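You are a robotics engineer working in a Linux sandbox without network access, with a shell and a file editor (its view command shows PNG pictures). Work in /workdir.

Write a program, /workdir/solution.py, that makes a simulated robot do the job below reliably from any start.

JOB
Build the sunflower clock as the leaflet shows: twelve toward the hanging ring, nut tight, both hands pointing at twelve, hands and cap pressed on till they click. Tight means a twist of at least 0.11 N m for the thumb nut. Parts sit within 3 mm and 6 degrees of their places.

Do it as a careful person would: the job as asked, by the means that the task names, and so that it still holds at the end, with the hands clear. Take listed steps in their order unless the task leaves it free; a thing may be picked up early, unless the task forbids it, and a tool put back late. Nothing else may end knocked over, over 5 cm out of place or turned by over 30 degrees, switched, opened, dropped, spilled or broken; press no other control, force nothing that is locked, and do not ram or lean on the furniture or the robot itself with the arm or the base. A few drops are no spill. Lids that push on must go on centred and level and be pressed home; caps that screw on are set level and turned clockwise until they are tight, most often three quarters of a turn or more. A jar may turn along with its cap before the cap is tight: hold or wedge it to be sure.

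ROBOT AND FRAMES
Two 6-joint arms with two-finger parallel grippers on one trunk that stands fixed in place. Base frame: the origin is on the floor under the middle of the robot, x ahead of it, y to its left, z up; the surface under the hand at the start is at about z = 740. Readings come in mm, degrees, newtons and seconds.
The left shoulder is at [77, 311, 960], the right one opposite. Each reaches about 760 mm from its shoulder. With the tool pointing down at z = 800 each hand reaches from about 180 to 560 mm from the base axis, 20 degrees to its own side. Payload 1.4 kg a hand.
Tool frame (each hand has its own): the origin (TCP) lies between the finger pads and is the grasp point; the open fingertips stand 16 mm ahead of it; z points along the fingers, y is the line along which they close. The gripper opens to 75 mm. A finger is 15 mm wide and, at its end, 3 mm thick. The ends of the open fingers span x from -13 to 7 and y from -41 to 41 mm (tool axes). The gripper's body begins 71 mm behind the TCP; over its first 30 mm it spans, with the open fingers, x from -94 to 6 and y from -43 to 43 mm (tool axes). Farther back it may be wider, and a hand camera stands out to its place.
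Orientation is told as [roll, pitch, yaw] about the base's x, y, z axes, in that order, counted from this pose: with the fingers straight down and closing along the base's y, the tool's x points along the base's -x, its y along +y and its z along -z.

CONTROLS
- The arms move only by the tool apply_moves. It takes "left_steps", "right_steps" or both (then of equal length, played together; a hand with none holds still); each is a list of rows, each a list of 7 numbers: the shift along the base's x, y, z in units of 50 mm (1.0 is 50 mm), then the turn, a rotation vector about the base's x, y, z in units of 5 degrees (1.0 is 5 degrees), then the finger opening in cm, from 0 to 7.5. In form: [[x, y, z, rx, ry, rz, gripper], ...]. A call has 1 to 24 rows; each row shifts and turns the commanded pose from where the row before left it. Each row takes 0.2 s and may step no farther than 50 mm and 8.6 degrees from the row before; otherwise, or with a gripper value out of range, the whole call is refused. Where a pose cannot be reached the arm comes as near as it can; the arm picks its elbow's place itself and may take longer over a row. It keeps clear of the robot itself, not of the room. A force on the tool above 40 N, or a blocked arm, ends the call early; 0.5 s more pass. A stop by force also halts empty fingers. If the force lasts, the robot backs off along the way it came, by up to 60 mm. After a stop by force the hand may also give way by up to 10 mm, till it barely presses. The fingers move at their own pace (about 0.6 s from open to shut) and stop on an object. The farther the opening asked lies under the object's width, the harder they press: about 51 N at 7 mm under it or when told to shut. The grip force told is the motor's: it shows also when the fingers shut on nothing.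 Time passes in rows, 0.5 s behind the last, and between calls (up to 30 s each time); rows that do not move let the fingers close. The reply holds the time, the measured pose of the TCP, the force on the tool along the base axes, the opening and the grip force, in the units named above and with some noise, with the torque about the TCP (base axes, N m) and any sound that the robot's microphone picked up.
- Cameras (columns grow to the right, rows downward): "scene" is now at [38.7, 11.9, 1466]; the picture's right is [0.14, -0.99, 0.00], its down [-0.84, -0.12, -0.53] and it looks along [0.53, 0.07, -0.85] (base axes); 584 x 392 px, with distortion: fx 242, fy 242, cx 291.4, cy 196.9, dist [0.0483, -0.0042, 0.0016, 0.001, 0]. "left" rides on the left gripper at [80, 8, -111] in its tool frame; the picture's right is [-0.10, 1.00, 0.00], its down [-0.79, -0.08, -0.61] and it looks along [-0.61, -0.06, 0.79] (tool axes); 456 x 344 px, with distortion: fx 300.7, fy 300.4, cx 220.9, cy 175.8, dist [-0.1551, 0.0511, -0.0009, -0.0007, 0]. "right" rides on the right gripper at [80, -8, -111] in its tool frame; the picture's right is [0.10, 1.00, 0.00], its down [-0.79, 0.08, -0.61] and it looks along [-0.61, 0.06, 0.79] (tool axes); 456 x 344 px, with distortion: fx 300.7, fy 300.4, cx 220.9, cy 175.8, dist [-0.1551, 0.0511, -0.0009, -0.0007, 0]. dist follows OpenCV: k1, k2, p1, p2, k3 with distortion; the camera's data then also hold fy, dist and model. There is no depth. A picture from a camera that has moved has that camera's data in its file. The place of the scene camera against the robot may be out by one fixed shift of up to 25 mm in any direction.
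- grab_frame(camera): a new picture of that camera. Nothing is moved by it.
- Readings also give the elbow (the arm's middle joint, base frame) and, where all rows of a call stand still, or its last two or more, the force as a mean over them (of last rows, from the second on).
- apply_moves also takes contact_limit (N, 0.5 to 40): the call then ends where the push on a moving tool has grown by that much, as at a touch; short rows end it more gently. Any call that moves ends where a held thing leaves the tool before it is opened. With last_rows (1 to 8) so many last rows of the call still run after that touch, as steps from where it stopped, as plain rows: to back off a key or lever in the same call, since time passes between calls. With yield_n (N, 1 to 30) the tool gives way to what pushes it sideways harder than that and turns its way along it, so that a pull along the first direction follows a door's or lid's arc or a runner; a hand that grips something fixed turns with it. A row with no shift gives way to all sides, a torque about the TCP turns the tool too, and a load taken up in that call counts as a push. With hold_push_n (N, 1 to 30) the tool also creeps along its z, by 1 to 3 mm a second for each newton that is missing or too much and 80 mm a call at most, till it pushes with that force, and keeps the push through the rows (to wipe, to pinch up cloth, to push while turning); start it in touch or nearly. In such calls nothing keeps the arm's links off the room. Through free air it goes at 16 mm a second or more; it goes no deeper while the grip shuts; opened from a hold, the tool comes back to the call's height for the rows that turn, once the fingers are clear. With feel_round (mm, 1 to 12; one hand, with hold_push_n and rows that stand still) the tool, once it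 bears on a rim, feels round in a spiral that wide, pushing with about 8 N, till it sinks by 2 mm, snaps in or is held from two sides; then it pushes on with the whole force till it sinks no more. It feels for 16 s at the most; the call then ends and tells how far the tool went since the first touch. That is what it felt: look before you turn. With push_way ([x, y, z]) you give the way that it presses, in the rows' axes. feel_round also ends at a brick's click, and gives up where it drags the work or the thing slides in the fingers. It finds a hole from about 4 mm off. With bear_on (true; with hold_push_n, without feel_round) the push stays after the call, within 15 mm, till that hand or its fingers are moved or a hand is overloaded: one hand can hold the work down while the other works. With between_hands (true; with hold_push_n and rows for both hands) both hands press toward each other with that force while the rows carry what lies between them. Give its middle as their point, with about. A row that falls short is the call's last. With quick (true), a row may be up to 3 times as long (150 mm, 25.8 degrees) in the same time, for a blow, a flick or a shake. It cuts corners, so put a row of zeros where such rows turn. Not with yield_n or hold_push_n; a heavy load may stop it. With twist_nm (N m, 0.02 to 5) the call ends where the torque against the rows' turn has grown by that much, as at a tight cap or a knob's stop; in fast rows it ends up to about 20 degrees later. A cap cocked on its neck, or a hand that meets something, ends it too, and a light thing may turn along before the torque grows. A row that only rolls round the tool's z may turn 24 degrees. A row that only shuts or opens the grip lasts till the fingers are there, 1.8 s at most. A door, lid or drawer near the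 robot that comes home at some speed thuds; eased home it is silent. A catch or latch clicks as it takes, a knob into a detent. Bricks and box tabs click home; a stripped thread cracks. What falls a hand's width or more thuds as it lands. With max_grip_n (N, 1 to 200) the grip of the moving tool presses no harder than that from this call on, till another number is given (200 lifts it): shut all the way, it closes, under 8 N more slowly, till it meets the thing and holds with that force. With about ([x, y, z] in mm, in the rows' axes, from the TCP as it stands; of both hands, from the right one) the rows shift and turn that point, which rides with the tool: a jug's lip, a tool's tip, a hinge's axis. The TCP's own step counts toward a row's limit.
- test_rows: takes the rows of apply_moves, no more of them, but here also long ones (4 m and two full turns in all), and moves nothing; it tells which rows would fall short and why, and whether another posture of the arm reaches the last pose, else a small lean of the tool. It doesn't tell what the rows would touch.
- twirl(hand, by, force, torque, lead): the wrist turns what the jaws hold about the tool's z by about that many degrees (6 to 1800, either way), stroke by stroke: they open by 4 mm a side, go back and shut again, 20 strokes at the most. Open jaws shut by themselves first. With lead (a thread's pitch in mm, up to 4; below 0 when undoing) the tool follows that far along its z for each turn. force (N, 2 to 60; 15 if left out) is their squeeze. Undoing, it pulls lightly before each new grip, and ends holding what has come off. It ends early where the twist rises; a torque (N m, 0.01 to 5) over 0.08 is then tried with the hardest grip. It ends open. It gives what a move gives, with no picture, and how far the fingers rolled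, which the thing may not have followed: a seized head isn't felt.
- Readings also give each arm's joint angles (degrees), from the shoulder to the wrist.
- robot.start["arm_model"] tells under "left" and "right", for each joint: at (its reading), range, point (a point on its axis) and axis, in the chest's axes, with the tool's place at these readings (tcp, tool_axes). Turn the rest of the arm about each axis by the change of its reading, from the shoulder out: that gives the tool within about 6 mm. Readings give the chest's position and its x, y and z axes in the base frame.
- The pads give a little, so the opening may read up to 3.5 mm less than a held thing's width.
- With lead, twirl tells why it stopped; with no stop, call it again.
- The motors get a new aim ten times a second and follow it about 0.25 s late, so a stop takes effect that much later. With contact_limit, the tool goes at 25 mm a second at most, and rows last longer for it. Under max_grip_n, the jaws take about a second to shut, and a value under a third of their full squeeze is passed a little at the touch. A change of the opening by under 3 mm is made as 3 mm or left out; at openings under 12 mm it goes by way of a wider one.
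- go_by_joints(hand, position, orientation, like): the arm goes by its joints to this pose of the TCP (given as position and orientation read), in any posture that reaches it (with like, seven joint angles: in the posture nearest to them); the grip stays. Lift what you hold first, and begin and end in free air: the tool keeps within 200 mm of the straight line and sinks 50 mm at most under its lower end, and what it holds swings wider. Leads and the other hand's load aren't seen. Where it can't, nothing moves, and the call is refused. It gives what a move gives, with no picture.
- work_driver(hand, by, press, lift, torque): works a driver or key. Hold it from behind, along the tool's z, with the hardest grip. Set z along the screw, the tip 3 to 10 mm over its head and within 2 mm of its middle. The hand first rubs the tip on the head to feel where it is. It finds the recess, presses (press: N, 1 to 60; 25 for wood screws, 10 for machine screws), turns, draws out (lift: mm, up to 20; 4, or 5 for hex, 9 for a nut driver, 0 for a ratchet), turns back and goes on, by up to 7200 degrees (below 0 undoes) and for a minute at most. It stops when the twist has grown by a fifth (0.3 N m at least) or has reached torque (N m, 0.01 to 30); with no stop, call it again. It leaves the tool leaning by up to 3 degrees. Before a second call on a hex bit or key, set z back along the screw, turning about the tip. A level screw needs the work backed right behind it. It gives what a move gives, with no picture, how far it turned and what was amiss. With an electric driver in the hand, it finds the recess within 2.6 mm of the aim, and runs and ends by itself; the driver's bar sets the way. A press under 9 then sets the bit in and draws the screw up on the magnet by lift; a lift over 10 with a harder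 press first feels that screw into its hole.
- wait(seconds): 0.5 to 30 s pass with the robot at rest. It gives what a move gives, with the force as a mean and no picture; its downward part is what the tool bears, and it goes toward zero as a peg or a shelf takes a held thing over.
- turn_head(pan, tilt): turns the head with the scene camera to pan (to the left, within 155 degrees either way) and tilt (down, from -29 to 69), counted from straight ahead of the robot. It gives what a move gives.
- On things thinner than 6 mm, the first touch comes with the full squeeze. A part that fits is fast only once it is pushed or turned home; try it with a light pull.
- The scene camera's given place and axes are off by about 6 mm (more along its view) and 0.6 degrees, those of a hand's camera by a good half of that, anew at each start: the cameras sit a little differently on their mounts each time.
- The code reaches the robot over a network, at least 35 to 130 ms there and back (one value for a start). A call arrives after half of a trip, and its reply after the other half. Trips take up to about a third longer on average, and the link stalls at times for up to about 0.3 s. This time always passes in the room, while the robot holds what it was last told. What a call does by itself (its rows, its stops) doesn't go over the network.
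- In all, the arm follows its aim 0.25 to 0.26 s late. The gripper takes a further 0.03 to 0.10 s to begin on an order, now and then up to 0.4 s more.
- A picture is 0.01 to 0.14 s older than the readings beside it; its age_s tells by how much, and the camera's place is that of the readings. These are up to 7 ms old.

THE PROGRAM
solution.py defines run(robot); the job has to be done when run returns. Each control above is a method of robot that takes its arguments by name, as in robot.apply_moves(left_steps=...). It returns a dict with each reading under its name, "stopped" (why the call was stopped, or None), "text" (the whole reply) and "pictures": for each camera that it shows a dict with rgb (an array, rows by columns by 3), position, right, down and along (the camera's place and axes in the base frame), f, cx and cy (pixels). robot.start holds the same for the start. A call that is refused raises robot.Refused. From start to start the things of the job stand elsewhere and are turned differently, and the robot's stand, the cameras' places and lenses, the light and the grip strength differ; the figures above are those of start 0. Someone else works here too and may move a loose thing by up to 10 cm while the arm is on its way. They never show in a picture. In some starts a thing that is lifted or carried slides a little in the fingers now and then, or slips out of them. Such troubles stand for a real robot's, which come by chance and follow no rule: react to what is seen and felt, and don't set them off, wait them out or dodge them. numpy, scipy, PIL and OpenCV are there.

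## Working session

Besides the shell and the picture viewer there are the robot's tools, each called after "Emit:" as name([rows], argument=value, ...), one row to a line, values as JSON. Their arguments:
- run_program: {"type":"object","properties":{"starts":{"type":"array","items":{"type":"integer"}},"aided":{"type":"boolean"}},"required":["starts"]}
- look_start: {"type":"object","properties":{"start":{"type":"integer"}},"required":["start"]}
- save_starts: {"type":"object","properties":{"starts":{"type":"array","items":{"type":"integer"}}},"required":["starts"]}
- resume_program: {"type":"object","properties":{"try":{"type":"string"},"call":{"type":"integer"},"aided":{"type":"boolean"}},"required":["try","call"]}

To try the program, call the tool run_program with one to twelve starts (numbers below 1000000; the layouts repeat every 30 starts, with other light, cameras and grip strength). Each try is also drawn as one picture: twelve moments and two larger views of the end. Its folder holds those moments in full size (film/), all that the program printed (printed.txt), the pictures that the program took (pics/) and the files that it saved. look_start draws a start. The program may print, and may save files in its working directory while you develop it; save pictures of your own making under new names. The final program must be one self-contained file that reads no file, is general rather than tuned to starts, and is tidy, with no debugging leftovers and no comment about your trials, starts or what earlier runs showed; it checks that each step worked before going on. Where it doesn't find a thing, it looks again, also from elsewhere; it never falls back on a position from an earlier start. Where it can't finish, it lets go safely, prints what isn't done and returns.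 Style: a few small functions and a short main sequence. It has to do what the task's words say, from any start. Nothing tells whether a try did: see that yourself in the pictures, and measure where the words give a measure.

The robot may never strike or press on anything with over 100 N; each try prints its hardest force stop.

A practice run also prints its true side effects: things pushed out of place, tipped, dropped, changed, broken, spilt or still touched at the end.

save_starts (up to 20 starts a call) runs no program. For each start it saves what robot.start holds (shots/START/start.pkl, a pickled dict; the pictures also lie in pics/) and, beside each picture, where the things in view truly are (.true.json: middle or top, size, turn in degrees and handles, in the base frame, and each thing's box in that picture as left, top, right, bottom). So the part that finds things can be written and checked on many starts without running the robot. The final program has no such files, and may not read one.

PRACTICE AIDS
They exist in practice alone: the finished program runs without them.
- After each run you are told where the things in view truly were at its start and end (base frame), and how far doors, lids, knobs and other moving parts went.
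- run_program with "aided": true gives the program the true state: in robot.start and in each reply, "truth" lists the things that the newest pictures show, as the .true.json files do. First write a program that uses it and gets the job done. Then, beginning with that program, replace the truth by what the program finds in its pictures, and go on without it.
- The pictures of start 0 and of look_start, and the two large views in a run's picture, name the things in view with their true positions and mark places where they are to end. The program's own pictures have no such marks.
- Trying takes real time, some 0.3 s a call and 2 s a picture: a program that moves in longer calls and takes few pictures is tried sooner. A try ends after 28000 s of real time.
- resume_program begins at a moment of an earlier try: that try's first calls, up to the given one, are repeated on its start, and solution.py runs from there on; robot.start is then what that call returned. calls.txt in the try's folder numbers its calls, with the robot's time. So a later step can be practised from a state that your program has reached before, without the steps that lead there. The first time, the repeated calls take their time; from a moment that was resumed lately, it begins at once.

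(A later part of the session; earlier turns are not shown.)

```bash
cd /workdir && cat src/f_steps.py
```

```text
# ---------------------------------------------------------------- handling

HOVER, TRIES, TIGHT = 60, 6, 0.14
PECKS = [(0, 0), (0, 0), (1, 0), (-1, 0), (0, 1), (0, -1), (1.5, 1.5), (-1.5, -1.5), (1.5, -1.5), (-1.5, 1.5)]


def close_in(bench, thing, goal, aside=False):
    """Hovers over a thing and looks at it closely, till the plan for it holds good."""
    step = plan(bench, thing, goal, aside)
    for tries in range(4):
        pose, part, arm, tool = thing.pose, thing.part, step.arm, step.tool
        bench.use(arm)
        arm.opening = 75
        arm.travel(frame((*(pose - tool)[:2, 3], 15)) @ tool @ frame((0, 0, -HOVER)))
        bench.locate(arm, thing)
        if tries and thing.part is part and apart(pose, thing.pose) < 8:
            thing.pose = pose
            return step
        step = plan(bench, thing, goal, aside)
        if step.arm is arm and abs(gap(tool, step.tool)).max() < 40:
            return step
    raise Missed(f"no grip on the {thing.part.name} was found")


def pick(bench, thing, arm, tool):
    """Grips a thing, with the fingertips down on what it lies on."""
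    part, hold = thing.part, inv(thing.pose) @ tool
    arm.opening = part.width + 2 * ROOM
    arm.slide(raised(tool, 22))
    bench.sight(arm, thing)
    place = carry(thing.pose @ hold, TIP)
    arm.settle(TIP, place + (0, 0, 0 if part is BACK else 6))
    if part is not BACK:
        arm.touch_down()
    if (carry(arm.pose, TIP) - place)[2] > 6:
        raise Missed(f"the fingers did not get down beside the {part.name}")
    arm.set_opening(0)
    if not 11 < arm.width < part.width + 3:
        raise Missed(f"the {part.name} was not caught")
    arm.held, arm.hold = thing, inv(arm.pose) @ thing.pose


def let_go(arm, rise=30):
    if arm.held:
        arm.held.pose, arm.held = arm.pose @ arm.hold, None
    arm.set_opening(min(arm.width + 2 * ROOM, 75))
    arm.slide(raised(arm.pose, rise))


def lift(bench, thing, arm, tool):
    pick(bench, thing, arm, tool)
    tips = carry(arm.pose, box((-2, 6), [0], [16]))
    guess = arm.pose @ arm.hold
    guess[2, 3] = tips[:, 2].min() - thing.part.hold[2]
    arm.hold = inv(arm.pose) @ guess
    bench.sight_hold(arm, (3, 3, 0.5, 0.5, 1, 10))
    arm.slide(raised(arm.pose, 15))


def set_down(arm, pose):
    tool = pose @ inv(arm.hold)
    arm.travel(raised(tool, 12))
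    arm.slide(raised(tool, -6), 8, learn=False)
    let_go(arm)


def drag(thing, arm, start, end):
    """Shoves a thing along with the shut fingers, whose tips bear lightly on the ground."""
    arm.opening = 0
    arm.slide(raised(start, 25))
    arm.slide(raised(start, -6), 8, learn=False)
    arm.follow(arm.line(raised(start, -12), raised(end, -15), 10), learn=False)
    arm.slide(raised(arm.pose, 30))
    thing.pose = frame(0.7 * (end - start)[:3, 3] * (1, 1, 0)) @ level(thing.pose, carry(end, TIP)[2])


def fetch(bench, thing, goal, aside=False):
    """Takes a thing into a hand that can bring it to its goal, or else only moves it out of the way."""
    for _ in range(7):
        step = close_in(bench, thing, goal, aside)
        if step.kind == "drag":
            drag(thing, *step[:3])
            continue
        lift(bench, thing, step.arm, step.tool)
        if step.kind == "set":
            return step.arm, inv(goal) @ step.target
        set_down(step.arm, step.target)
        thing.pose = level(thing.pose, thing.pose[2, 3])
        if aside:
            return None
    raise Missed(f"the {thing.part.name} can't be brought to its place")


def shift_clock(bench, goal):
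    """Slides the clock back over the board by its boss."""
    step = close_in(bench, bench.clock, goal)
    if step.kind != "set":
        raise Missed("the clock back is out of reach")
    pick(bench, bench.clock, step.arm, step.tool)
    aim = end = goal @ inv(step.arm.hold)
    for _ in range(3):
        step.arm.slide(aim, 15, learn=False)
        if apart(step.arm.pose, end) < 6:
            break
        aim = frame((end - step.arm.pose)[:3, 3] * (1, 1, 0)) @ aim
    step.arm.push(0)
    let_go(step.arm, HOVER)
    bench.sight_clock(step.arm)


def lower(bench, arm, seat, point, entry, tolerance):
    """Lowers the held part by eye, in small steps, and tells whether it got in at a height over its seat."""
    waits = 6
    for _ in range(30):
        bench.sight_clock(arm)
        goal, pose = bench.clock.pose @ seat, arm.pose @ arm.hold
        shift, turn = carry(goal, point) - carry(pose, point), wrap(heading(goal) - heading(pose))
        clear, turn = -shift[2] - entry, turn * (abs(turn) > 0.8 and len(arm.held.part.turns) > 1)
        if norm(shift[:2]) > 20:
            raise Missed("the clock has moved")
        if clear < -2.5 or arm.bears:
            return clear < -2.5
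        drop = np.clip(clear * 0.6, 2, 10)
        if clear < 2.5 and waits and (norm(shift[:2]) > tolerance or turn):
            waits, drop = waits - 1, 0
        arm.edge(carry(arm.hold, point), np.r_[shift[:2], -drop], turn)
    return False


def over(bench, arm, seat, height):
    """The tool's pose with the held part at a height over its seat."""
    entry = arm.held.part.entries[-1][0]
    return arm.above(raised(bench.clock.pose @ seat, entry) @ inv(arm.hold), height - entry, arm.hold[:3, 3])


def approach(bench, arm, seat):
    """Brings the held part over its seat, and looks at both."""
    arm.travel(over(bench, arm, seat, arm.held.part.entries[0][0] + 22))
    bench.sight_hold(arm)
    bench.locate(arm, bench.clock)
    arm.slide(over(bench, arm, seat, arm.held.part.entries[0][0] + 12))


def insert(bench, arm, seat, entries, point=ORIGIN):
    """Threads a point of the held part through some entries."""
    for entry, tolerance in entries:
        for peck in PECKS:
            if lower(bench, arm, seat @ frame((*peck, 0)), point, entry, tolerance):
                break
            arm.slide(over(bench, arm, seat, entry + 5))
        else:
            raise Missed(f"the {arm.held.part.name} did not go in")


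def rest_on(bench, arm, seat):
    arm.slide(raised(arm.pose, (over(bench, arm, seat, -3) - arm.pose)[2, 3]), 6, learn=False)


def is_seated(bench, arm, thing, seat):
    """Whether a hand's camera sees a part at its seat on the clock."""
    view, goal = arm.look(bench.things(but=thing)), bench.clock.pose @ seat
    pose, share = fit_round(view, thing.part.shape, goal, (5, 5, 2, 3, 3, 5))
    miss = gap(goal, toward_twelve(view, pose)[0] if thing.part is FACE else pose)
    return share > 0.4 and norm(miss[:3] + (0.4 * (thing.part is PETAL), 0, 0)) < 2.6 and norm(miss[3:]) < 5


def mount(bench, arm, seat):
    """Lets go of the held part on its seat. One that only lies there gets a second look."""
    thing = arm.held
    let_go(arm, 45)
    if thing.part is PETAL or thing.part is FACE:
        bench.sight_clock(arm)
        if not is_seated(bench, arm, thing, seat):
            raise Missed(f"the {thing.part.name} does not sit right")
    bench.loose.remove(thing)
    thing.pose = seat
    bench.mounted.append(thing)


def strays(bench):
    """Looks at the clock with one hand after the other, and tells which parts are not at their seats."""
    doubtful = [thing for thing in bench.mounted if thing.part is not NUT]
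    for arm in bench.arms:
        if doubtful:
            bench.face_clock(arm, 150, 940, 0, -12)
            bench.sight_clock(arm)
            doubtful = [thing for thing in doubtful if not is_seated(bench, arm, thing, thing.pose)]
    return doubtful


def stroke(bench, arm, start, end, height):
    """Turns the hand round the clock's axis; a turn of 0 faces away from the shoulder."""
    middle = carry(bench.clock.pose, (0, 0, height))
    turns = np.linspace(start, end, int(abs(end - start) / 8.1) + 2)[1:] + bearing(middle - shoulder(arm.side))
    arm.follow([arm.joints_at(frame(middle, turn) @ grip(NUT, 0, -10)) for turn in turns], learn=False)


def free_hand(bench, arm):
    """Puts back what a hand holds, and forgets the place of what it has lost."""
    thing = arm.held
    if thing in bench.loose and arm.width > 5:
        arm.slide(raised(arm.pose, max(CRUISE - arm.pose[2, 3], 5)), 10)
        set_down(arm, thing.pose)
    elif thing in bench.loose:
        bench.loose.remove(thing)
    let_go(arm, np.clip(CRUISE - arm.pose[2, 3], 5, 45))


def attempt(bench, step, *details):
    """Tries a step till it works, and clears up after each miss."""
    for tries in range(TRIES):
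        try:
            if tries:
                for arm in bench.arms:
                    free_hand(bench, arm)
                if bench.clock.pose is not None and any(map(bench.missing, LOOSE)):
                    bench.gather()
            return step(bench, *details)
        except Missed as trouble:
            print(f"Missed: {trouble}.")
    raise Missed(f"gave up after {TRIES} tries")


# ---------------------------------------------------------------- the steps

def free_slot(bench, petal, clock):
    """The next free slot for the hand nearest to a petal: each hand works round its own side, from the far end."""
    side = SIDES[bench.nearest_arm(petal).side]

    def merit(slot):
        room = min(apart(bench.clock.pose @ slot, pose) for _, pose in bench.things(but=petal))
        return min(room, 40), -(side * heading(clock @ slot) % 360)

    return max((slot for slot in SLOTS if all(thing.pose is not slot for thing in bench.mounted)), key=merit)


def centre_clock(bench):
    """Brings the clock back to where both hands reach it."""
    goal = frame(bench.work_spot, 45 * round(heading(bench.clock.pose) / 45))
    way = np.linspace(bench.clock.pose[:2, 3], goal[:2, 3], 6)
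    if apart(bench.clock.pose, goal) < 25:
        return
    for thing in bench.loose:
        distances = norm(carry(thing.pose, thing.part.shape.points)[:, None, :2] - way, axis=2).min(0)
        room = 150 if thing.pose[0, 3] > 280 else 250  # near the stand, the hand has to lean toward the clock
        if distances[-1] < room or distances.min() < 100:
            place = goal @ free_slot(bench, thing, goal) if thing.part is PETAL else raised(goal, 10)
            fetch(bench, thing, place, aside=True)
    shift_clock(bench, goal)


def set_petal(bench):
    def rank(thing):
        distance = apart(thing.pose, bench.clock.pose)
        side = bench.nearest_arm(thing).side
        return distance > 150, side == "left", apart(thing.pose, frame(shoulder(side)))

    centre_clock(bench)
    petal = min(bench.find(PETAL), key=rank)
    slot = free_slot(bench, petal, bench.clock.pose)
    arm, _ = fetch(bench, petal, bench.clock.pose @ slot)
    approach(bench, arm, slot)
    insert(bench, arm, slot, PETAL.entries, np.array([-37.0, 0, 0]))
    rest_on(bench, arm, slot)
    mount(bench, arm, slot)


def set_petals(bench):
    """Sets petals till all eight are seen in their slots."""
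    for _ in range(3):
        while not bench.is_on(PETAL):
            attempt(bench, set_petal)
        for petal in attempt(bench, strays):
            bench.mounted.remove(petal)
            bench.loose.append(Thing(PETAL, bench.clock.pose @ petal.pose))
        if bench.is_on(PETAL):
            return
    raise Missed("the petals do not stay in their slots")


def slip_over(bench, arm, seat):
    """Lowers the held face over the pin, which it hides, and tells whether it went down."""
    arm.slide(over(bench, arm, seat, 70))
    for height in (62, 52, 42, 32, 25):
        arm.settle(arm.hold[:3, 3], carry(bench.clock.pose @ seat, (0, 0, height)), 1.5)
        if arm.bears:
            return False
    return True


def set_face(bench):
    """The face hides the clock till it is well down, so the hand looks at the pin before it fetches the face."""
    face = bench.find(FACE)[0]
    arm = bench.nearest_arm(face)
    bench.face_clock(arm, 0, STAR + 80, 0, -10)
    bench.locate(arm, bench.clock)
    arm, _ = fetch(bench, face, bench.clock.pose @ FACE_SEAT)
    arm.travel(over(bench, arm, FACE_SEAT, 78))
    bench.sight_hold(arm)
    if not any(slip_over(bench, arm, FACE_SEAT @ frame(3 * np.r_[peck, 0])) for peck in PECKS[1:]):
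        raise Missed("the face did not go over the pin")
    insert(bench, arm, FACE_SEAT, FACE.entries[1:])
    rest_on(bench, arm, FACE_SEAT)
    mount(bench, arm, FACE_SEAT)


def set_nut(bench):
    arm, turn = fetch(bench, bench.find(NUT)[0], bench.clock.pose @ NUT_SEAT)
    seat = NUT_SEAT @ turn
    approach(bench, arm, seat)
    insert(bench, arm, seat, NUT.entries[:1])
    lower(bench, arm, seat, ORIGIN, *NUT.entries[1])
    mount(bench, arm, NUT_SEAT)


def tighten_nut(bench):
    """Turns the nut clockwise, stroke by stroke, till the twist stays well over that of the empty hand."""
    arm, height, idle, twists = bench.nearest_arm(bench.clock), NUT_SEAT[2, 3] + 2, [], [0]
    middle = carry(bench.clock.pose, (0, 0, height))
    start = frame(middle, bearing(middle - shoulder(arm.side)) - 90) @ grip(NUT, 0, -10)
    bench.use(arm)
    arm.opening = 46
    arm.travel(raised(start, 50))
    bench.locate(arm, bench.clock)
    arm.slide(raised(start, 8), 10)
    for _ in range(22):
        stroke(bench, arm, -90, 100, height + 4)
        idle.append(-arm.twist)
        arm.renew_aim()
        bench.sight_clock(arm)
        arm.settle(TIP, carry(bench.clock.pose, (0, 0, height)), 2)
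        arm.set_opening(22)
        if arm.width < 24:
            bench.mounted.pop()
            raise Missed("the nut is not on the pin")
        for turn in range(100, -90, -32):
            stroke(bench, arm, turn, turn - 32, height - 5)
            twists.append(arm.twist - np.median(idle))
            if min(twists[-2:]) > TIGHT:
                return let_go(arm, 45)
        arm.set_opening(46)
    raise Missed("the nut did not get tight")


def screw_on_nut(bench):
    if not bench.is_on(NUT):
        set_nut(bench)
    tighten_nut(bench)


def press_on(bench, part, seat):
    """Sets a hand or the cap on the pin, and presses it till it clicks."""
    arm, turn = fetch(bench, bench.find(part)[0], bench.clock.pose @ seat)
    seat = seat @ turn
    approach(bench, arm, seat)
    bench.read_dial(arm)
    arm.clicked = False
    insert(bench, arm, seat, part.entries[:1])
    for entry in part.entries[1:]:
        lower(bench, arm, seat, ORIGIN, *entry)
    for force in (4, 8, 12, 16, 20, 24):
        if not arm.clicked:
            arm.push(force)
    if not arm.clicked:
        arm.press(30)
    arm.push(0)
    if not arm.clicked:
        raise Missed(f"the {part.name} did not click")
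    mount(bench, arm, seat)


def run(robot):
    bench = Bench(robot)
    try:
        attempt(bench, Bench.calibrate)
        set_petals(bench)
        attempt(bench, set_face)
        attempt(bench, screw_on_nut)
        for part, seat in ((HOUR, HOUR_SEAT), (MINUTE, MINUTE_SEAT), (CAP, CAP_SEAT)):
            attempt(bench, press_on, part, seat)
        if wrong := attempt(bench, strays):
            raise Missed("not seen in place: " + ", ".join(thing.part.name for thing in wrong))
        print("The clock is built.")
    except Missed as trouble:
        print(f"Not done: {trouble}. On the clock: {[thing.part.name for thing in bench.mounted]}.")
    for arm in bench.arms:
        with contextlib.suppress(Missed):
            free_hand(bench, arm)
            arm.park()
```

```bash
cd /workdir && ls dev; cat dev/build.py; ls runs | tail -20
```

```text
an1.py
build.py
cal1.py
cal2.py
cal3.py
cal4.py
cal5.py
clockcal.pkl
crop.py
dq.py
drags.py
drift.py
e1.py
e10.py
e11.py
e12.py
e13.py
e2.py
e3.py
e4.py
e5.py
e6.py
e7.py
e8.py
e9.py
ed.py
em.py
facecal.pkl
fit0.py
fits.py
hi.sh
holdz.py
kin.py
kin0.py
lib.py
mock.py
mont.py
pecks.py
push_sim.py
say.sh
shim.py
slid.py
slid2.py
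slid3.py
st.py
starterr.pkl
t1.py
t2.py
traces.py
truecam.py
ts.py
ts2.py
tsurvey.py
util.py
"""build.py lib|dev|final|<name> [try call]   (resume from the last mark at that call)"""
import sys,glob,pickle,base64,zlib
mode=sys.argv[1]
src=''.join(open(f).read() for f in sorted(glob.glob('/workdir/src/*.py')))
shim=open('/workdir/dev/shim.py').read()
open('/workdir/dev/lib.py','w').write(src+shim)
if mode=='lib': sys.exit()
if mode!='final':
    src+='\n'+shim
    if mode!='dev': src+='\n'+open(f'/workdir/dev/{mode}.py').read()
    src+='\n'+open('/workdir/dev/traces.py').read()
    if len(sys.argv)>2:
        d=(glob.glob(f'/workdir/runs/{sys.argv[2]}') or glob.glob(f'/workdir/runs/{sys.argv[2]}*'))[0]
        marks=[m for m in pickle.load(open(d+'/log.pkl','rb'))['marks'] if m[0]==int(sys.argv[3])]
        print('resume',d,[m[1] for m in marks])
        src+=f"\nRESUME = zlib.decompress(base64.b64decode({base64.b64encode(zlib.compress(marks[-1][2]))!r}))\n"
open('/workdir/solution.py','w').write(src)
compile(src,'solution.py','exec')
035_start19
035_start20
035_start21
035_start23
035_start29
035_start3
035_start4
035_start6
036_start32
036_start34
036_start37
036_start42
036_start43
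036_start44
036_start46
036_start47
036_start49
036_start51
036_start53
036_start59
```

Emit:
resume_program(try="036_start44", call=409, aided=true)

```text
start 44: the program ran to its end; ended at 1331 s after 716 calls; force stops 0; side effects: none; picture: runs/037_start44/film.png
truly, at the start (base frame, mm): clock back middle [558.0, 167.0, 794.0], turned -90.0 degrees; wooden petal middle [482.0, 413.0, 754.0], turned 80.0 degrees; wooden petal middle [305.0, 455.0, 745.0], turned -73.0 degrees; wooden petal middle [575.0, 391.0, 754.0], turned 90.0 degrees; wooden petal middle [711.0, 429.0, 754.0], turned 0.0 degrees; wooden petal middle [350.0, 30.0, 751.0], turned 144.0 degrees; wooden petal middle [501.0, -57.0, 754.0], turned -90.0 degrees; wooden petal middle [624.0, 568.0, 754.0], turned 87.0 degrees; wooden petal middle [715.0, 545.0, 754.0], turned 141.0 degrees; seed face middle [621.0, -73.0, 758.0], turned -90.0 degrees; thumb nut middle [488.0, 581.0, 753.0], turned 149.0 degrees; hour hand middle [451.0, -168.0, 753.0], turned -90.0 degrees; minute hand middle [571.0, -193.0, 753.0], turned -90.0 degrees; end cap middle [416.0, 547.0, 755.0], turned 160.0 degrees; coffee bean beaker middle [340.0, -600.0, 920.0], turned 90.0 degrees; sponge middle [485.0, -505.0, 896.0]
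truly, at the end (base frame, mm): clock back middle [456.0, 5.0, 794.0], turned -140.0 degrees; wooden petal middle [487.0, 89.0, 778.0], turned 63.0 degrees; wooden petal middle [529.0, 41.0, 778.0], turned 18.0 degrees; wooden petal middle [421.0, 95.0, 778.0], turned 110.0 degrees; wooden petal middle [523.0, -23.0, 778.0], turned -26.0 degrees; wooden petal middle [367.0, -11.0, 778.0], turned -163.0 degrees; wooden petal middle [409.0, -60.0, 778.0], turned -118.0 degrees; wooden petal middle [372.0, 54.0, 778.0], turned 152.0 degrees; wooden petal middle [473.0, -65.0, 778.0], turned -72.0 degrees; seed face middle [448.0, 15.0, 792.0], turned -145.0 degrees; thumb nut middle [448.0, 15.0, 814.0], turned -178.0 degrees; hour hand middle [289.0, -167.0, 744.0], turned -151.0 degrees; minute hand middle [571.0, -193.0, 753.0], turned -90.0 degrees; end cap middle [416.0, 547.0, 755.0], turned 160.0 degrees; coffee bean beaker middle [340.0, -600.0, 920.0], turned 90.0 degrees; sponge middle [485.0, -505.0, 896.0]
Missed: the hour hand did not click.
Missed: the hour hand did not click.
Missed: the hour hand did not click.
Missed: the hour hand did not click.
Missed: the hour hand did not click.
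Missed: the hour hand did not click.
Not done: gave up after 6 tries. On the clock: ['petal', 'petal', 'petal', 'petal', 'petal', 'petal', 'petal', 'petal', 'face', 'thumb nut'].
calls 1125 sim 1330.9 real 1222 cpu 37
```

```bash
cd /workdir && cat dev/say.sh dev/hi.sh; grep -n "tighten_nut\|set_nut\|MISS" runs/037_start44/say.txt | head -20; cat dev/traces.py
```

```text
#!/bin/bash
# say.sh try [from-call] [width] [to-call]
d=/workdir/runs/$1; [ -d $d ] || d=$(ls -d /workdir/runs/$1* | head -1)
awk -v n=${2:-0} -v m=${4:-999999} '/^\[/{k=substr($1,2)+0} k>=n && k<=m' $d/say.txt | cut -c1-${3:-200}
#!/bin/bash
# hi.sh try [from] [to] [width]: the main lines only
./say.sh $1 ${2:-0} ${4:-170} ${3:-999999} | grep -v "  edge\|  errors\|\]   clock \|  sight \|  hold \|lower ->\|\] insert\|\] approach\|\] lift\|\] mount\|  mount \|\] set_down\|picked at\|\] fetch\|\] free_hand\|   stroke\|   push"
145:[583 760s] set_nut 
186:[641 818s] tighten_nut 
255:[739 929s]   MISSED in press_on the hour hand did not click
319:[832 1034s]   MISSED in press_on the hour hand did not click
377:[914 1110s]   MISSED in press_on the hour hand did not click
426:[979 1174s]   MISSED in press_on the hour hand did not click
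481:[1054 1245s]   MISSED in press_on the hour hand did not click
526:[1112 1306s]   MISSED in press_on the hour hand did not click

ret = lambda r, pre, *a, **k: say("  ->", brief(r))
for _n in "centre_clock set_petal set_face set_nut tighten_nut press_on shift_clock fetch set_down drag approach insert lift free_hand".split():
    trace(None, _n)
trace(None, "close_in", ret, before=False, mark=False)
trace(None, "mount")
trace(None, "is_seated", lambda r, pre, b, arm, th, seat: say("  seated", r, th.part.name, gap(b.clock.pose @ seat, FITS[-1]["pose"]), "share", NOW["share"], true_gap(th, b, seat)), before=False, mark=False)
trace(None, "strays")
trace(None, "stroke", lambda r, pre, b, arm, a, e, h: say("   stroke", e, "tw", arm.twist, "Tz", arm.torque, "lag", arm.aim - arm.joints, "w", arm.width, "F", arm.force, "grip", NOW["reply"].get(arm.side + "_finger_force"), "tip", carry(inv(b.clock.pose) @ arm.pose, TIP), "head", heading(b.clock.pose), [(t["centre"], t["yaw"], t["tilt"]) for t in NOW["truth"] if t["name"] == "thumb nut"]), before=False, mark=False)
trace(Arm, "push", lambda r, pre, arm, f, *a: say("   push", f, arm.clicked, "z", arm.held and (arm.pose @ arm.hold)[2, 3] - STAR, "lag", arm.aim - arm.joints, "F", arm.force), before=False, mark=False)
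trace(Arm, "press", lambda r, pre, arm, f, *a: say("   press", f, arm.clicked, "z", arm.held and (arm.pose @ arm.hold)[2, 3] - STAR, "F", arm.force), before=False, mark=False)
trace(Bench, "read_dial", lambda r, pre, b, arm: say("  dial", r, "clock", pp(b.clock.pose)), before=False, mark=False)
trace(Bench, "gather")
_follow = Arm.follow
def follow_(arm, path, rest=1, learn=True):
    _follow(arm, path, rest, learn)
    if arm.opening == 0 and not arm.held:
        say("   poke tip", carry(arm.pose, TIP), "aimed", carry(arm.pose_at(path[-1], arm.errors), TIP), "F", arm.force)
Arm.follow = follow_
_tighten = tighten_nut
def tighten_nut(b):
    NOW["quiet"] = 1
    try:
        return _tighten(b)
    finally:
        NOW["quiet"] = 0
trace(None, "pick", lambda r, pre, b, th, arm, tool: say("  picked at", carry(inv(th.pose) @ arm.pose, TIP), "w", arm.width, "F", arm.force), before=False, mark=False)
trace(Bench, "sight_clock", lambda r, pre, b, arm, *a, **k: NOW.get("quiet") or say("  clock", pp(b.clock.pose), "d", gap(pre["clock"], b.clock.pose), "tilt", tilt(b.clock.pose), "share", NOW["share"], true_near(b.clock, b.clock.pose)), before=False, mark=False)
trace(Bench, "learn_errors", lambda r, pre, b, arm, *a, **k: say("  errors", arm.errors, "clock", pp(b.clock.pose), "tilt", tilt(b.clock.pose)), before=False, mark=False)
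trace(Bench, "sight", lambda r, pre, b, arm, th: say("  sight", brief(th), NOW["share"]), before=False, mark=False)
_lower = lower
def lower(*a, **k):
    NOW["quiet"] = 1
    try:
        r = _lower(*a, **k)
        say("  lower ->", r)
        return r
    finally:
        NOW["quiet"] = 0
trace(Bench, "sight_hold", lambda r, pre, b, arm, *a, **k: say("  hold", np.r_[arm.hold[:3, 3]], "d", gap(pre["holds"][b.arms.index(arm)], arm.hold), "share", NOW["share"], "at", pp(arm.pose @ arm.hold), "tilt", tilt(arm.pose @ arm.hold), true_near(arm.held, arm.pose @ arm.hold)), before=False, mark=False)
trace(Bench, "locate", lambda r, pre, b, arm, th: say("  located", brief(th), "tilt", tilt(th.pose), true_near(th, th.pose)), before=False, mark=False)
trace(Bench, "survey", lambda r, pre, b, *a: say("survey missing", [p.name for p in LOOSE if b.missing(p)], "tray", pp(b.tray), "clock", pp(b.clock.pose), *[brief(t) for t in b.loose]), before=False, mark=False)
trace(Arm, "find_fingers", lambda r, pre, arm: say("  mount", gap(arm.told_mount, arm.mount), NOW["share"]), before=False, mark=False)
trace(Arm, "edge", lambda r, pre, arm, point, shift, turn=0: say("     edge", np.array2string(shift, precision=2), turn * 1.0, "z", carry(arm.pose, point)[2] - STAR, "sh", NOW["share"], "lag", arm.aim - arm.joints, "F", arm.force), before=False, mark=False)
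_run = run


def run(robot):
    robot = Spy(robot)
    t0 = time.time()
    try:
        if "main" in globals():
            main(restore(RESUME, robot) if RESUME else Bench(robot))
        else:
            if RESUME:
                Bench.__init__ = lambda self, robot: (vars(self).update(vars(restore(RESUME, robot))), NOW.update(bench=self))[0]
                Bench.calibrate = lambda self: None
                for n, done in (("set_petals", FACE), ("set_face", FACE), ("screw_on_nut", HOUR), ("centre_clock", FACE)):
                    globals()[n] = lambda b, f=globals()[n], done=done: b.is_on(done) or f(b)
                globals()["press_on"] = lambda b, part, seat, f=press_on: b.is_on(part) or f(b, part, seat)
            _run(robot)
    except Exception:
        say(traceback.format_exc())
        print(traceback.format_exc()[-700:])
    finally:
        if NOW["bench"] and NOW["bench"].clock.pose is not None:
            MARKS.append((NOW["n"], "end", state(NOW["bench"])))
        dump()
        print("calls", NOW["n"], "sim", NOW["t"], "real", round(time.time() - t0), "cpu", round(time.process_time()))
```

View /workdir/runs/037_start44/film.png

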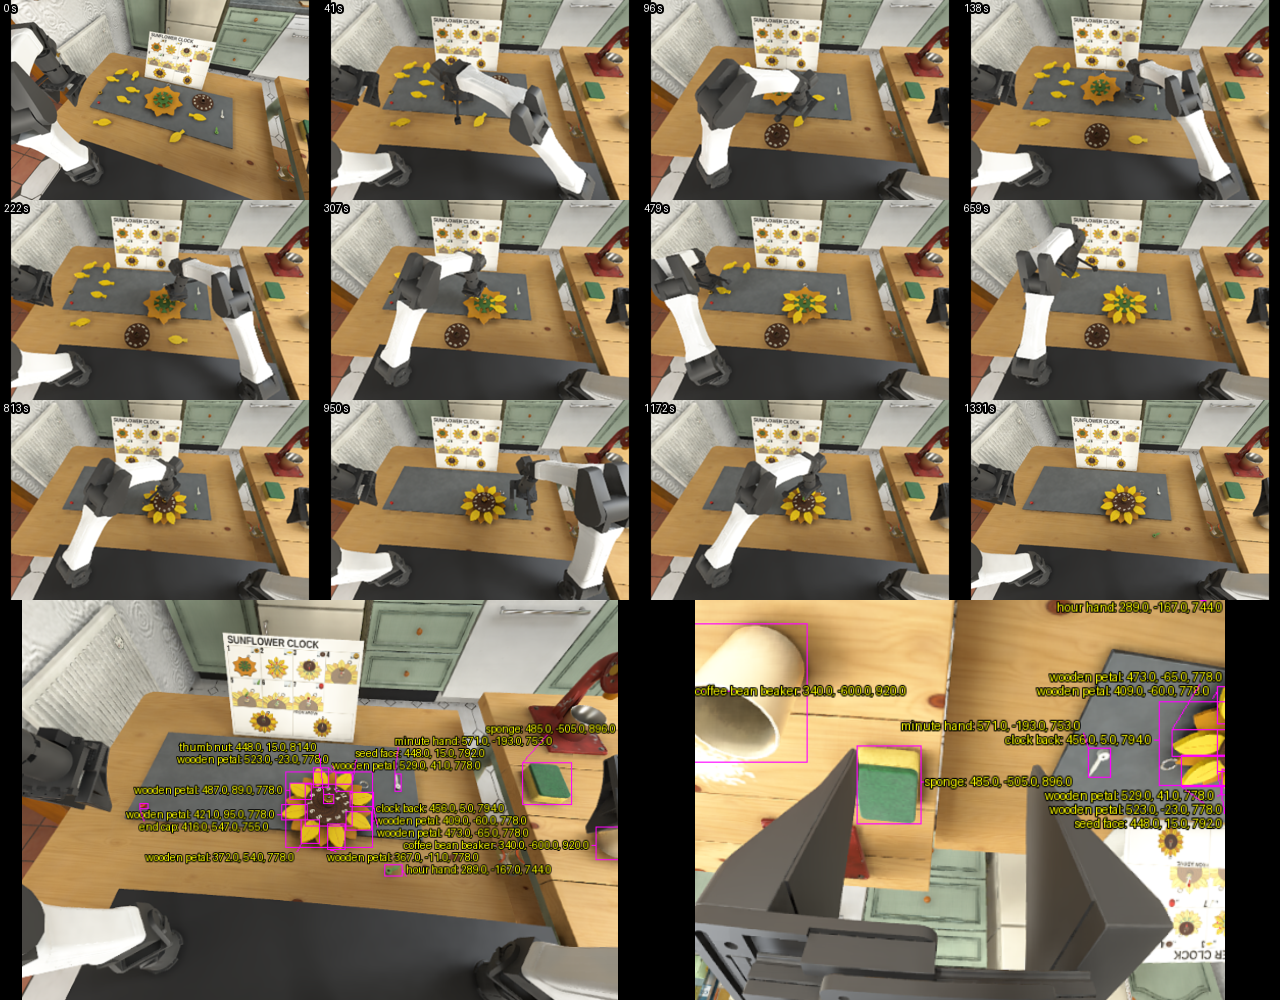

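```bash
cd /workdir && sed -n 145,200p runs/037_start44/say.txt | cut -c1-330
```

```text
[583 760s] set_nut 
[583 760s] fetch  thumb nut[491.7 590.9 742.8   0.1] [444.3  11.4 803.1   1.8]
[586 767s]   located thumb nut[487.5 581.7 743.6  -0.1] tilt 0.14 true [488.0, 581.0, 753.0] 149.0 tilt 0
[590 775s]   located thumb nut[489.8 584.5 744.3  30.4] tilt 0.92 true [488.0, 581.0, 753.0] 149.0 tilt 0
[590 775s]   -> set L tool[485.3 580.5 760.7  29.9] lean 16 to[444.3  11.4 803.1 -43.2]
[590 775s] lift  thumb nut[487.5 581.7 743.6  29.9] L [ 485.3  580.5  760.7 -150.1]
[592 777s]   sight thumb nut[490.4 584.3 745.3  29.9] 0.91
[593 778s]      edge [ -0.32  -0.15 -16.99] 0.0 z -24.75 sh 0.91 lag [-0.   1.2 -0.2 -1.4 -0.4  0.6] F [-5.4 -3.8  2.7]
[594 779s]      edge [4.29 3.24 0.  ] 0.0 z -24.25 sh 0.91 lag [ 0.   1.2  0.  -1.5  0.6  0.7] F [-3.3 -2.4  2.3]
[595 780s]      edge [0.47 0.65 0.  ] 0.0 z -23.75 sh 0.91 lag [-0.   1.3 -0.  -1.1  0.6  0.7] F [-2.  -2.9  0.9]
[596 781s]      edge [-1.14 -0.94  0.  ] 0.0 z -24.14 sh 0.91 lag [ 0.1  1.2 -0.   0.9 -0.3  0.6] F [-1.6 -0.7  1.7]
[597 782s]      edge [-1.65  0.09  0.  ] 0.0 z -24.46 sh 0.91 lag [0.  1.2 0.  0.8 0.5 0.5] F [-4.4 -2.3  2.2]
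[598 783s]      edge [ 0  0 -5] 0.0 z -24.66 sh 0.91 lag [-0.1  1.8 -0.  -1.1  0.6  0.6] F [-2.8 -1.5  3.7]
[599 784s]      edge [ 0  0 -5] 0.0 z -24.86 sh 0.91 lag [-0.   2.4 -0.  -1.6  0.6  0.6] F [-3.7 -1.5  6.1]
[600 785s]   picked at [-0.1 -1.8  2.4] w 26.9 F [-5.6 -4.4  4.7]
[601 785s]   hold [ 4.3  0.  17.1] d [-2.  -1.8 -0.6  1.   0.  -3.3] share 0.86 at [490.  582.  746.4  26.5] tilt 0.92 true [490.0, 578.0, 754.0] 148.0 tilt 1
[602 786s] approach  L [  0.  -0.  28. -45.]
[605 792s]   hold [ 4.2 -0.1 17.2] d [ 0.1 -0.1 -0.1  0.   0.1 -0. ] share 0.81 at [440.2   6.4 861.  -43.9] tilt 2.81 true [438.0, 9.0, 867.0] 78.0 tilt 3
[605 792s]   clock [445.3  10.5 773.1   1.9] d [ 1.1 -0.9 -2.  -0.2 -0.2  0.2] tilt 0.36 share 0.82 true [457.0, 12.0, 794.0] -88.0 tilt 0
[605 792s]   errors [ 0.1  0.2  0.1  0.3 -0.2  2.2  1.  -0.1 -1.2] clock [445.5  10.6 773.    1.9] tilt 0.3
[605 792s]   located clock back[445.5  10.6 773.    1.9] tilt 0.3 true [457.0, 12.0, 794.0] -88.0 tilt 0
[606 794s] insert  L [  0.  -0.  28. -45.] ((38 1.20))
[608 795s]      edge [ 3.65  2.44 -5.3 ] 0.0 z 71.95 sh 0.83 lag [ 0.   1.5  0.  -0.7  0.6  0.5] F [-1.2  1.5  0.8]
[610 796s]      edge [-1.89  1.6  -3.67] 0.0 z 65.15 sh 0.85 lag [0.1 1.1 0.2 0.4 0.5 0.6] F [-3.1  2.5  0.7]
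[612 798s]      edge [ 0.84 -1.24  0.  ] -0.0 z 65.16 sh 0.87 lag [-0.   1.1  0.  -0.9 -0.3  0.5] F [-1.5  0.9  0.6]
[614 799s]      edge [-0.27 -1.31  0.  ] 0.0 z 65.26 sh 0.86 lag [ 0.   1.1  0.  -0.7 -0.7  0.5] F [-1.1  1.1  0.9]
[616 800s]      edge [-0.94 -0.72 -2.  ] 0.0 z 64.97 sh 0.87 lag [-0.1  1.3  0.1 -0.7 -0.6  0.5] F [-0.2  0.4  1.2]
[618 801s]      edge [-1.09  1.11  0.  ] 0.0 z 63.86 sh 0.88 lag [-0.   1.2  0.1  0.9  0.4  0.5] F [-3.2  1.7  0.9]
[620 802s]      edge [-0.07  1.03 -2.  ] -0.0 z 61.17 sh 0.87 lag [-0.1  1.1  0.   0.6  0.8  0.5] F [-3.   3.4  0.9]
[621 802s]   lower -> True
[622 804s]      edge [  1.08  -0.36 -10.  ] 0.0 z 52.26 sh 0.86 lag [-0.   1.3  0.  -0.9  0.6  0.5] F [-2.2  1.8  0.7]
[624 805s]      edge [ 0.25 -1.   -7.52] 0.0 z 43.38 sh 0.85 lag [-0.   1.1  0.1 -0.8 -0.3  0.4] F [-2.9  2.8  1.3]
[626 806s]      edge [-0.02 -0.24 -2.38] -0.0 z 43.47 sh 0.84 lag [-0.   1.4  0.1 -0.8 -0.4  0.4] F [-1.5  1.2  2.2]
[628 807s]      edge [-0.96  0.34 -2.38] 0.0 z 40.78 sh 0.87 lag [-0.   1.4  0.1  0.7 -0.5  0.4] F [-2.6  2.3  1.4]
[630 808s]      edge [-0.54  0.1  -2.  ] -0.0 z 40.08 sh 0.87 lag [-0.   1.7  0.   0.7 -0.5  0.4] F [1.4 0.2 2.7]
[632 810s]      edge [-0.11 -0.14 -2.  ] -0.0 z 37.48 sh 0.89 lag [-0.1  1.5  0.2 -0.8 -0.5  0.4] F [-0.6  0.5  4.2]
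[634 811s]      edge [ 0.19 -0.04 -2.  ] -0.0 z 37.39 sh 0.92 lag [-0.   1.8  0.1 -1.  -0.4  0.4] F [-2.6  2.   5.4]
[636 812s]      edge [-0.01  0.04 -2.  ] 0.0 z 37.29 sh 0.89 lag [-0.1  2.1  0.1 -1.1 -0.4  0.4] F [-1.2  1.4  4.3]
[638 813s]      edge [-0.    0.15 -2.  ] -0.0 z 33.88 sh 0.88 lag [ 0.   1.8  0.1 -0.5 -0.4  0.4] F [-4.   2.2  3.5]
[639 813s]   lower -> True
[639 813s] mount  L [ 0.  0. 28.  0.]
[641 818s] tighten_nut 
[644 822s]   errors [ 0.1  0.2  0.   0.3 -0.1  2.3  1.  -0.1 -1.3] clock [443.2   9.6 773.    1.4] tilt 0.29
[644 822s]   located clock back[443.2   9.6 773.    1.4] tilt 0.29 true [456.0, 12.0, 794.0] -88.0 tilt 0
[647 831s]    stroke 100 tw -0.13 Tz -0.06 lag [ 0.3 -1.9  0.5  0.6 -0.4  1.1] w 45.8 F [ 5.1 -4.2 -1.2] grip 0.0 tip [-3.8  1.3 33.1] head 1.4 [([444.0, 11.0, 814.0], 64.0, 0)]
[650 833s]      edge [ 6.15  0.37 -2.36] 0.0 z 31.77 sh 0.84 lag [ 0.2  1.2 -0.2 -1.   0.6  0.4] F [-1.6  1.7  1.2]
[652 836s]    stroke 68 tw 0.18 Tz 0.12 lag [ 0.   1.6 -0.4 -2.1 -0.5 -1.4] w 26.9 F [-8.8  5.9  1.9] grip 32.3 tip [-1.3 -2.  30.2] head 1.9 [([444.0, 11.0, 814.0], 64.0, 0)]
[653 838s]    stroke 36 tw 0.15 Tz 0.06 lag [-0.1  1.7 -0.6 -2.  -0.3 -1.4] w 26.9 F [-6.1  3.8  0.8] grip 31.7 tip [-1.7 -2.2 30.4] head 1.9 [([444.0, 11.0, 814.0], 64.0, 0)]
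[654 840s]    stroke 4 tw 0.16 Tz 0.06 lag [-0.1  1.7 -0.7 -1.9 -0.3 -1.5] w 26.9 F [-5.3  3.8  2. ] grip 32.7 tip [-1.9 -2.  30. ] head 1.9 [([444.0, 11.0, 814.0], 64.0, 0)]
[655 841s]    stroke -28 tw 0.21 Tz 0.1 lag [-0.1  1.7  1.4  0.1 -0.3 -1.8] w 26.9 F [-0.2  0.1  7.4] grip 32.5 tip [-2.  -1.7 29.8] head 1.9 [([444.0, 11.0, 814.0], 64.0, 0)]
[656 843s]    stroke -60 tw 0.17 Tz 0.11 lag [-0.3 -1.5  1.2  0.3 -0.  -1.3] w 26.9 F [ 4.3 -3.8  0.5] grip 32.1 tip [-1.1 -1.4 30.9] head 1.9 [([444.0, 11.0, 814.0], 64.0, 0)]
[657 845s]    stroke -92 tw 0.16 Tz 0.09 lag [-0.3 -1.6  1.4  0.2 -0.  -1.3] w 26.9 F [ 5.5 -4.  -0.6] grip 32.0 tip [-0.9 -1.5 30.8] head 1.9 [([444.0, 11.0, 814.0], 64.0, 0)]
[660 852s]    stroke 100 tw -0.14 Tz -0.08 lag [ 0.4 -1.7  0.2  0.9 -0.5  1.1] w 45.8 F [ 4.7 -4.4 -1.7] grip 0.1 tip [-3.6  0.6 34.1] head 1.9 [([444.0, 11.0, 814.0], 64.0, 0)]
[663 854s]      edge [ 2.94 -1.21 -4.44] 0.0 z 34.15 sh 0.86 lag [ 0.2  1.5 -0.2 -0.5  0.5  0.7] F [-2.6  1.   1.7]
[664 855s]      edge [-0.63  1.73 -2.97] 0.0 z 33.85 sh 0.86 lag [0.  1.8 0.  0.6 0.8 0.7] F [ 0.1 -0.2  2.8]
[665 856s]      edge [-0.53  1.39 -2.67] 0.0 z 25.36 sh 0.86 lag [ 0.   1.1 -0.   0.5  0.8  0.7] F [-4.6  2.6  0.9]
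```

```bash
cd /workdir && sed -n 200,256p runs/037_start44/say.txt | cut -c1-300
```

```text
[665 856s]      edge [-0.53  1.39 -2.67] 0.0 z 25.36 sh 0.86 lag [ 0.   1.1 -0.   0.5  0.8  0.7] F [-4.6  2.6  0.9]
[666 857s]      edge [ 2.26 -1.37  0.  ] 0.0 z 25.46 sh 0.86 lag [ 0.   1.1  0.1 -1.2  0.8  0.7] F [-5.3  4.3  0.6]
[668 860s]    stroke 68 tw 0.44 Tz 0.4 lag [-0.1  1.1 -0.7 -1.3 -0.8 -2.7] w 34.3 F [-7.6  5.5  0.1] grip 53.7 tip [ 0.6 -2.2 24.8] head 1.94 [([444.0, 11.0, 814.0], -126.0, 0)]
[669 862s]    stroke 36 tw 0.46 Tz 0.39 lag [-0.5  1.2 -0.9 -1.1 -0.7 -3.1] w 34.3 F [-6.7  5.9 -0.2] grip 54.1 tip [ 2.3 -0.1 24.9] head 1.94 [([444.0, 11.0, 814.0], -126.0, 0)]
[671 865s] press_on  hour hand [ 0.   0.  38.7  0. ]
[671 865s] fetch  hour hand[ 437.9 -166.2  748.6    0.4] [446.1  11.6 812.9   1.9]
[676 876s]   located hour hand[ 435.4 -168.6  745.5    0.1] tilt 0.07 true [451.0, -168.0, 753.0] -90.0 tilt 0
[676 876s]   -> set R tool[ 433.  -168.6  762.6    0.1] lean 16 to[446.1  11.6 812.9   1.9]
[676 876s] lift  hour hand[ 435.4 -168.6  745.5    0.1] R [ 433.  -168.6  762.6 -179.9]
[678 878s]   sight hour hand[ 435.8 -169.5  745.2   -0. ] 1.0
[679 879s]      edge [ -0.39  -3.16 -16.06] 0.0 z -21.23 sh 1.0 lag [-0.   1.1 -0.  -0.8 -1.1  0.7] F [-1.3  0.1  1.8]
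[680 880s]      edge [ 0.24 -2.1   0.  ] 0.0 z -21.15 sh 1.0 lag [-0.1  1.1  0.   0.5 -0.7  0.6] F [-0.7  0.1  1.1]
[681 881s]      edge [-0.86 -0.37  0.  ] 0.0 z -21.31 sh 1.0 lag [-0.1  1.1  0.   0.6 -0.6  0.6] F [-2.8 -1.4  1.5]
[682 882s]      edge [ 0  0 -5] 0.0 z -25.76 sh 1.0 lag [ 0.1  1.2 -0.  -1.4 -0.6  0.6] F [-3.5 -1.2  5.1]
[683 883s]      edge [ 0  0 -5] 0.0 z -26.16 sh 1.0 lag [-0.   2.  -0.  -2.  -0.6  0.6] F [-4.2 -1.2  5.9]
[684 884s]      edge [ 0  0 -5] 0.0 z -26.75 sh 1.0 lag [ 0.   2.7 -0.  -2.3 -0.6  0.5] F [-3.7 -0.1  8.7]
[685 885s]   picked at [0.3 2.2 0.6] w 16.8 F [-5.  -1.4  9. ]
[686 885s]   hold [ 1.7  0.3 17. ] d [ 0.8  2.5  0.2  0.6  0.2 -2.1] share 0.88 at [ 436.1 -167.   744.9   -2.2] tilt 0.76 true [452.0, -167.0, 754.0] -92.0 tilt 0
[687 887s] approach  R [-0.   0.  38.7  0. ]
[690 891s]   hold [ 1.8  0.3 17. ] d [-0.1 -0.  -0.  -0.   0.1 -0.1] share 0.77 at [446.2  13.8 861.7   1.8] tilt 3.4 true [459.0, 14.0, 869.0] -88.0 tilt 3
[690 891s]   clock [449.2  14.7 771.7  -5. ] d [ 3.2  2.6 -2.5 -0.8  0.2 -6.9] tilt 0.37 share 0.8 true [456.0, 5.0, 794.0] -140.0 tilt 0
[690 891s]   errors [ 0.1  0.   0.1  3.4 -1.9  1.1 -1.  -0.  -1.1] clock [449.2  15.4 772.3  -5. ] tilt 0.14
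[690 891s]   located clock back[449.2  15.4 772.3  -5. ] tilt 0.14 true [456.0, 5.0, 794.0] -140.0 tilt 0
[692 893s]   dial -4.5 clock [449.2  15.4 772.3 -50. ]
[692 893s] insert  R [-0.   0.  38.7  0. ] ((27.30 0.60))
[693 895s]      edge [-0.14  2.24 -7.65] -44.64 z 67.86 sh 0.91 lag [ 0.   1.   0.1  0.5 -0.9 -1.4] F [-3.4 -4.4 -0.1]
[695 896s]      edge [-11.45   5.45   0.  ] -2.19 z 67.22 sh 0.87 lag [-0.   1.1 -0.5  1.2  1.  -0.8] F [-1.2 -2.3  0.6]
[697 897s]      edge [-2.79  0.54  0.  ] 0.0 z 66.56 sh 0.8 lag [ 0.   1.1 -0.4  0.5  0.8 -0.7] F [-5.4 -5.3 -0.6]
[699 898s]      edge [2.97 1.59 0.  ] 0.91 z 66.58 sh 0.75 lag [ 0.1  1.1 -0.4 -1.2 -0.6  0.7] F [-4.1 -3.3 -0.1]
[701 900s]      edge [2.66 1.27 0.  ] 0.0 z 66.65 sh 0.82 lag [ 0.   1.1 -0.5 -1.5 -0.8  0.7] F [-5.7 -5.3 -1.1]
[703 901s]      edge [2.02 0.92 0.  ] 0.0 z 66.63 sh 0.84 lag [ 0.   1.  -0.4 -1.4 -0.9  0.7] F [-5.9 -5.4 -0.2]
[705 902s]      edge [1.74 0.67 0.  ] 0.0 z 66.66 sh 0.78 lag [ 0.1  1.  -0.3 -1.3 -1.1  0.7] F [-6.6 -4.1 -0.7]
[707 903s]      edge [ 0.59 -0.05 -2.  ] 0.0 z 66.84 sh 0.78 lag [-0.   1.4 -0.4 -0.6 -0.8  0.7] F [-2.3 -2.6  1. ]
[709 904s]      edge [-3.17 -1.43 -2.  ] 0.0 z 66.03 sh 0.81 lag [-0.   1.5 -0.4  0.9  0.6  0.7] F [-3.3 -3.2  0.8]
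[711 906s]      edge [-1.64  0.01 -2.  ] 0.0 z 65.31 sh 0.76 lag [ 0.   1.7 -0.5  1.   0.5  0.5] F [-4.7 -3.   1. ]
[713 907s]      edge [-0.28 -0.83 -2.  ] -0.0 z 63.54 sh 0.8 lag [ 0.1  1.8 -0.5  0.8 -0.5  0.5] F [-6.2 -5.4  0.9]
[715 908s]      edge [ 0.79  0.01 -2.  ] -0.0 z 57.66 sh 0.79 lag [-0.   1.3 -0.3 -0.3 -0.4  0.5] F [-6.1 -4.7 -0.8]
[716 908s]   lower -> True
[717 909s]      edge [ 0.12  0.72 -4.83] -0.0 z 54.08 sh 0.81 lag [-0.   1.4 -0.3 -0.7  0.6  0.6] F [-4.5 -3.9  1.3]
[719 910s]      edge [-0.09  0.53 -2.76] 0.0 z 52.59 sh 0.75 lag [ 0.   1.6 -0.3 -0.8  0.6  0.6] F [-3.9 -4.   2. ]
[721 912s]      edge [-0.1   0.59 -2.  ] -0.0 z 50.5 sh 0.85 lag [ 0.   1.6 -0.4 -0.8  0.7  0.6] F [-4.6 -2.9  1.2]
[723 913s]      edge [ 0.2   0.21 -2.  ] -0.0 z 49.65 sh 0.82 lag [ 0.   1.7 -0.5 -0.8  0.5  0.6] F [-5.  -3.4  0. ]
[725 914s]      edge [ 0.12 -0.79  0.  ] -0.0 z 48.62 sh 0.81 lag [ 0.   1.6 -0.4  0.7 -0.6  0.5] F [-6.1 -5.7 -0.2]
[727 915s]      edge [ 0.2  -0.44  0.  ] -0.0 z 48.64 sh 0.84 lag [ 0.   1.6 -0.5  0.7 -0.7  0.5] F [-6.7 -5.6  0.6]
[729 916s]      edge [ 0.19 -0.33 -2.  ] -0.0 z 44.82 sh 0.83 lag [ 0.   1.1 -0.  -0.5 -0.6  0.5] F [-4.7 -3.7  1.2]
[730 916s]   lower -> True
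[731 918s]    push 4 False z 43.56 lag [-0.1  2.8  1.2  0.9 -0.2  0.2] F [-1.5  0.7  6.4]
[732 919s]    push 8 False z 42.2 lag [ 0.1  4.   2.4  1.4 -0.2  0.4] F [-1.2  0.5 11.2]
[733 920s]    push 12 False z 41.19 lag [-0.   5.3  3.3  1.4 -0.3  0.7] F [-2.9 -1.8 14.4]
[734 921s]    push 16 False z 39.81 lag [ 0.   6.7  4.   2.  -0.4  0.8] F [-0.5  0.2 18.5]
[735 922s]    push 20 False z 37.32 lag [-0.   8.   4.6  2.2 -0.5  1.1] F [ 1.2  1.3 23.2]
[736 924s]    push 24 False z 35.73 lag [-0.1  9.4  5.5  2.5 -0.6  1.2] F [ 3.1  3.5 27.8]
[737 927s]    >> apply_moves stopped in row 12 (right hand): the arm was blocked (hand on something outside); the commanded pose is now the measured one
[738 928s]    press 30 False z 45.11 F [0.5 0.7 2.7]
[739 929s]    push 0 False z 45.41 lag [ 0.   0.   0.  -0.1  0.   0. ] F [-1.6 -0.6  1.5]
[739 929s]   MISSED in press_on the hour hand did not click
[739 929s] free_hand  L
```

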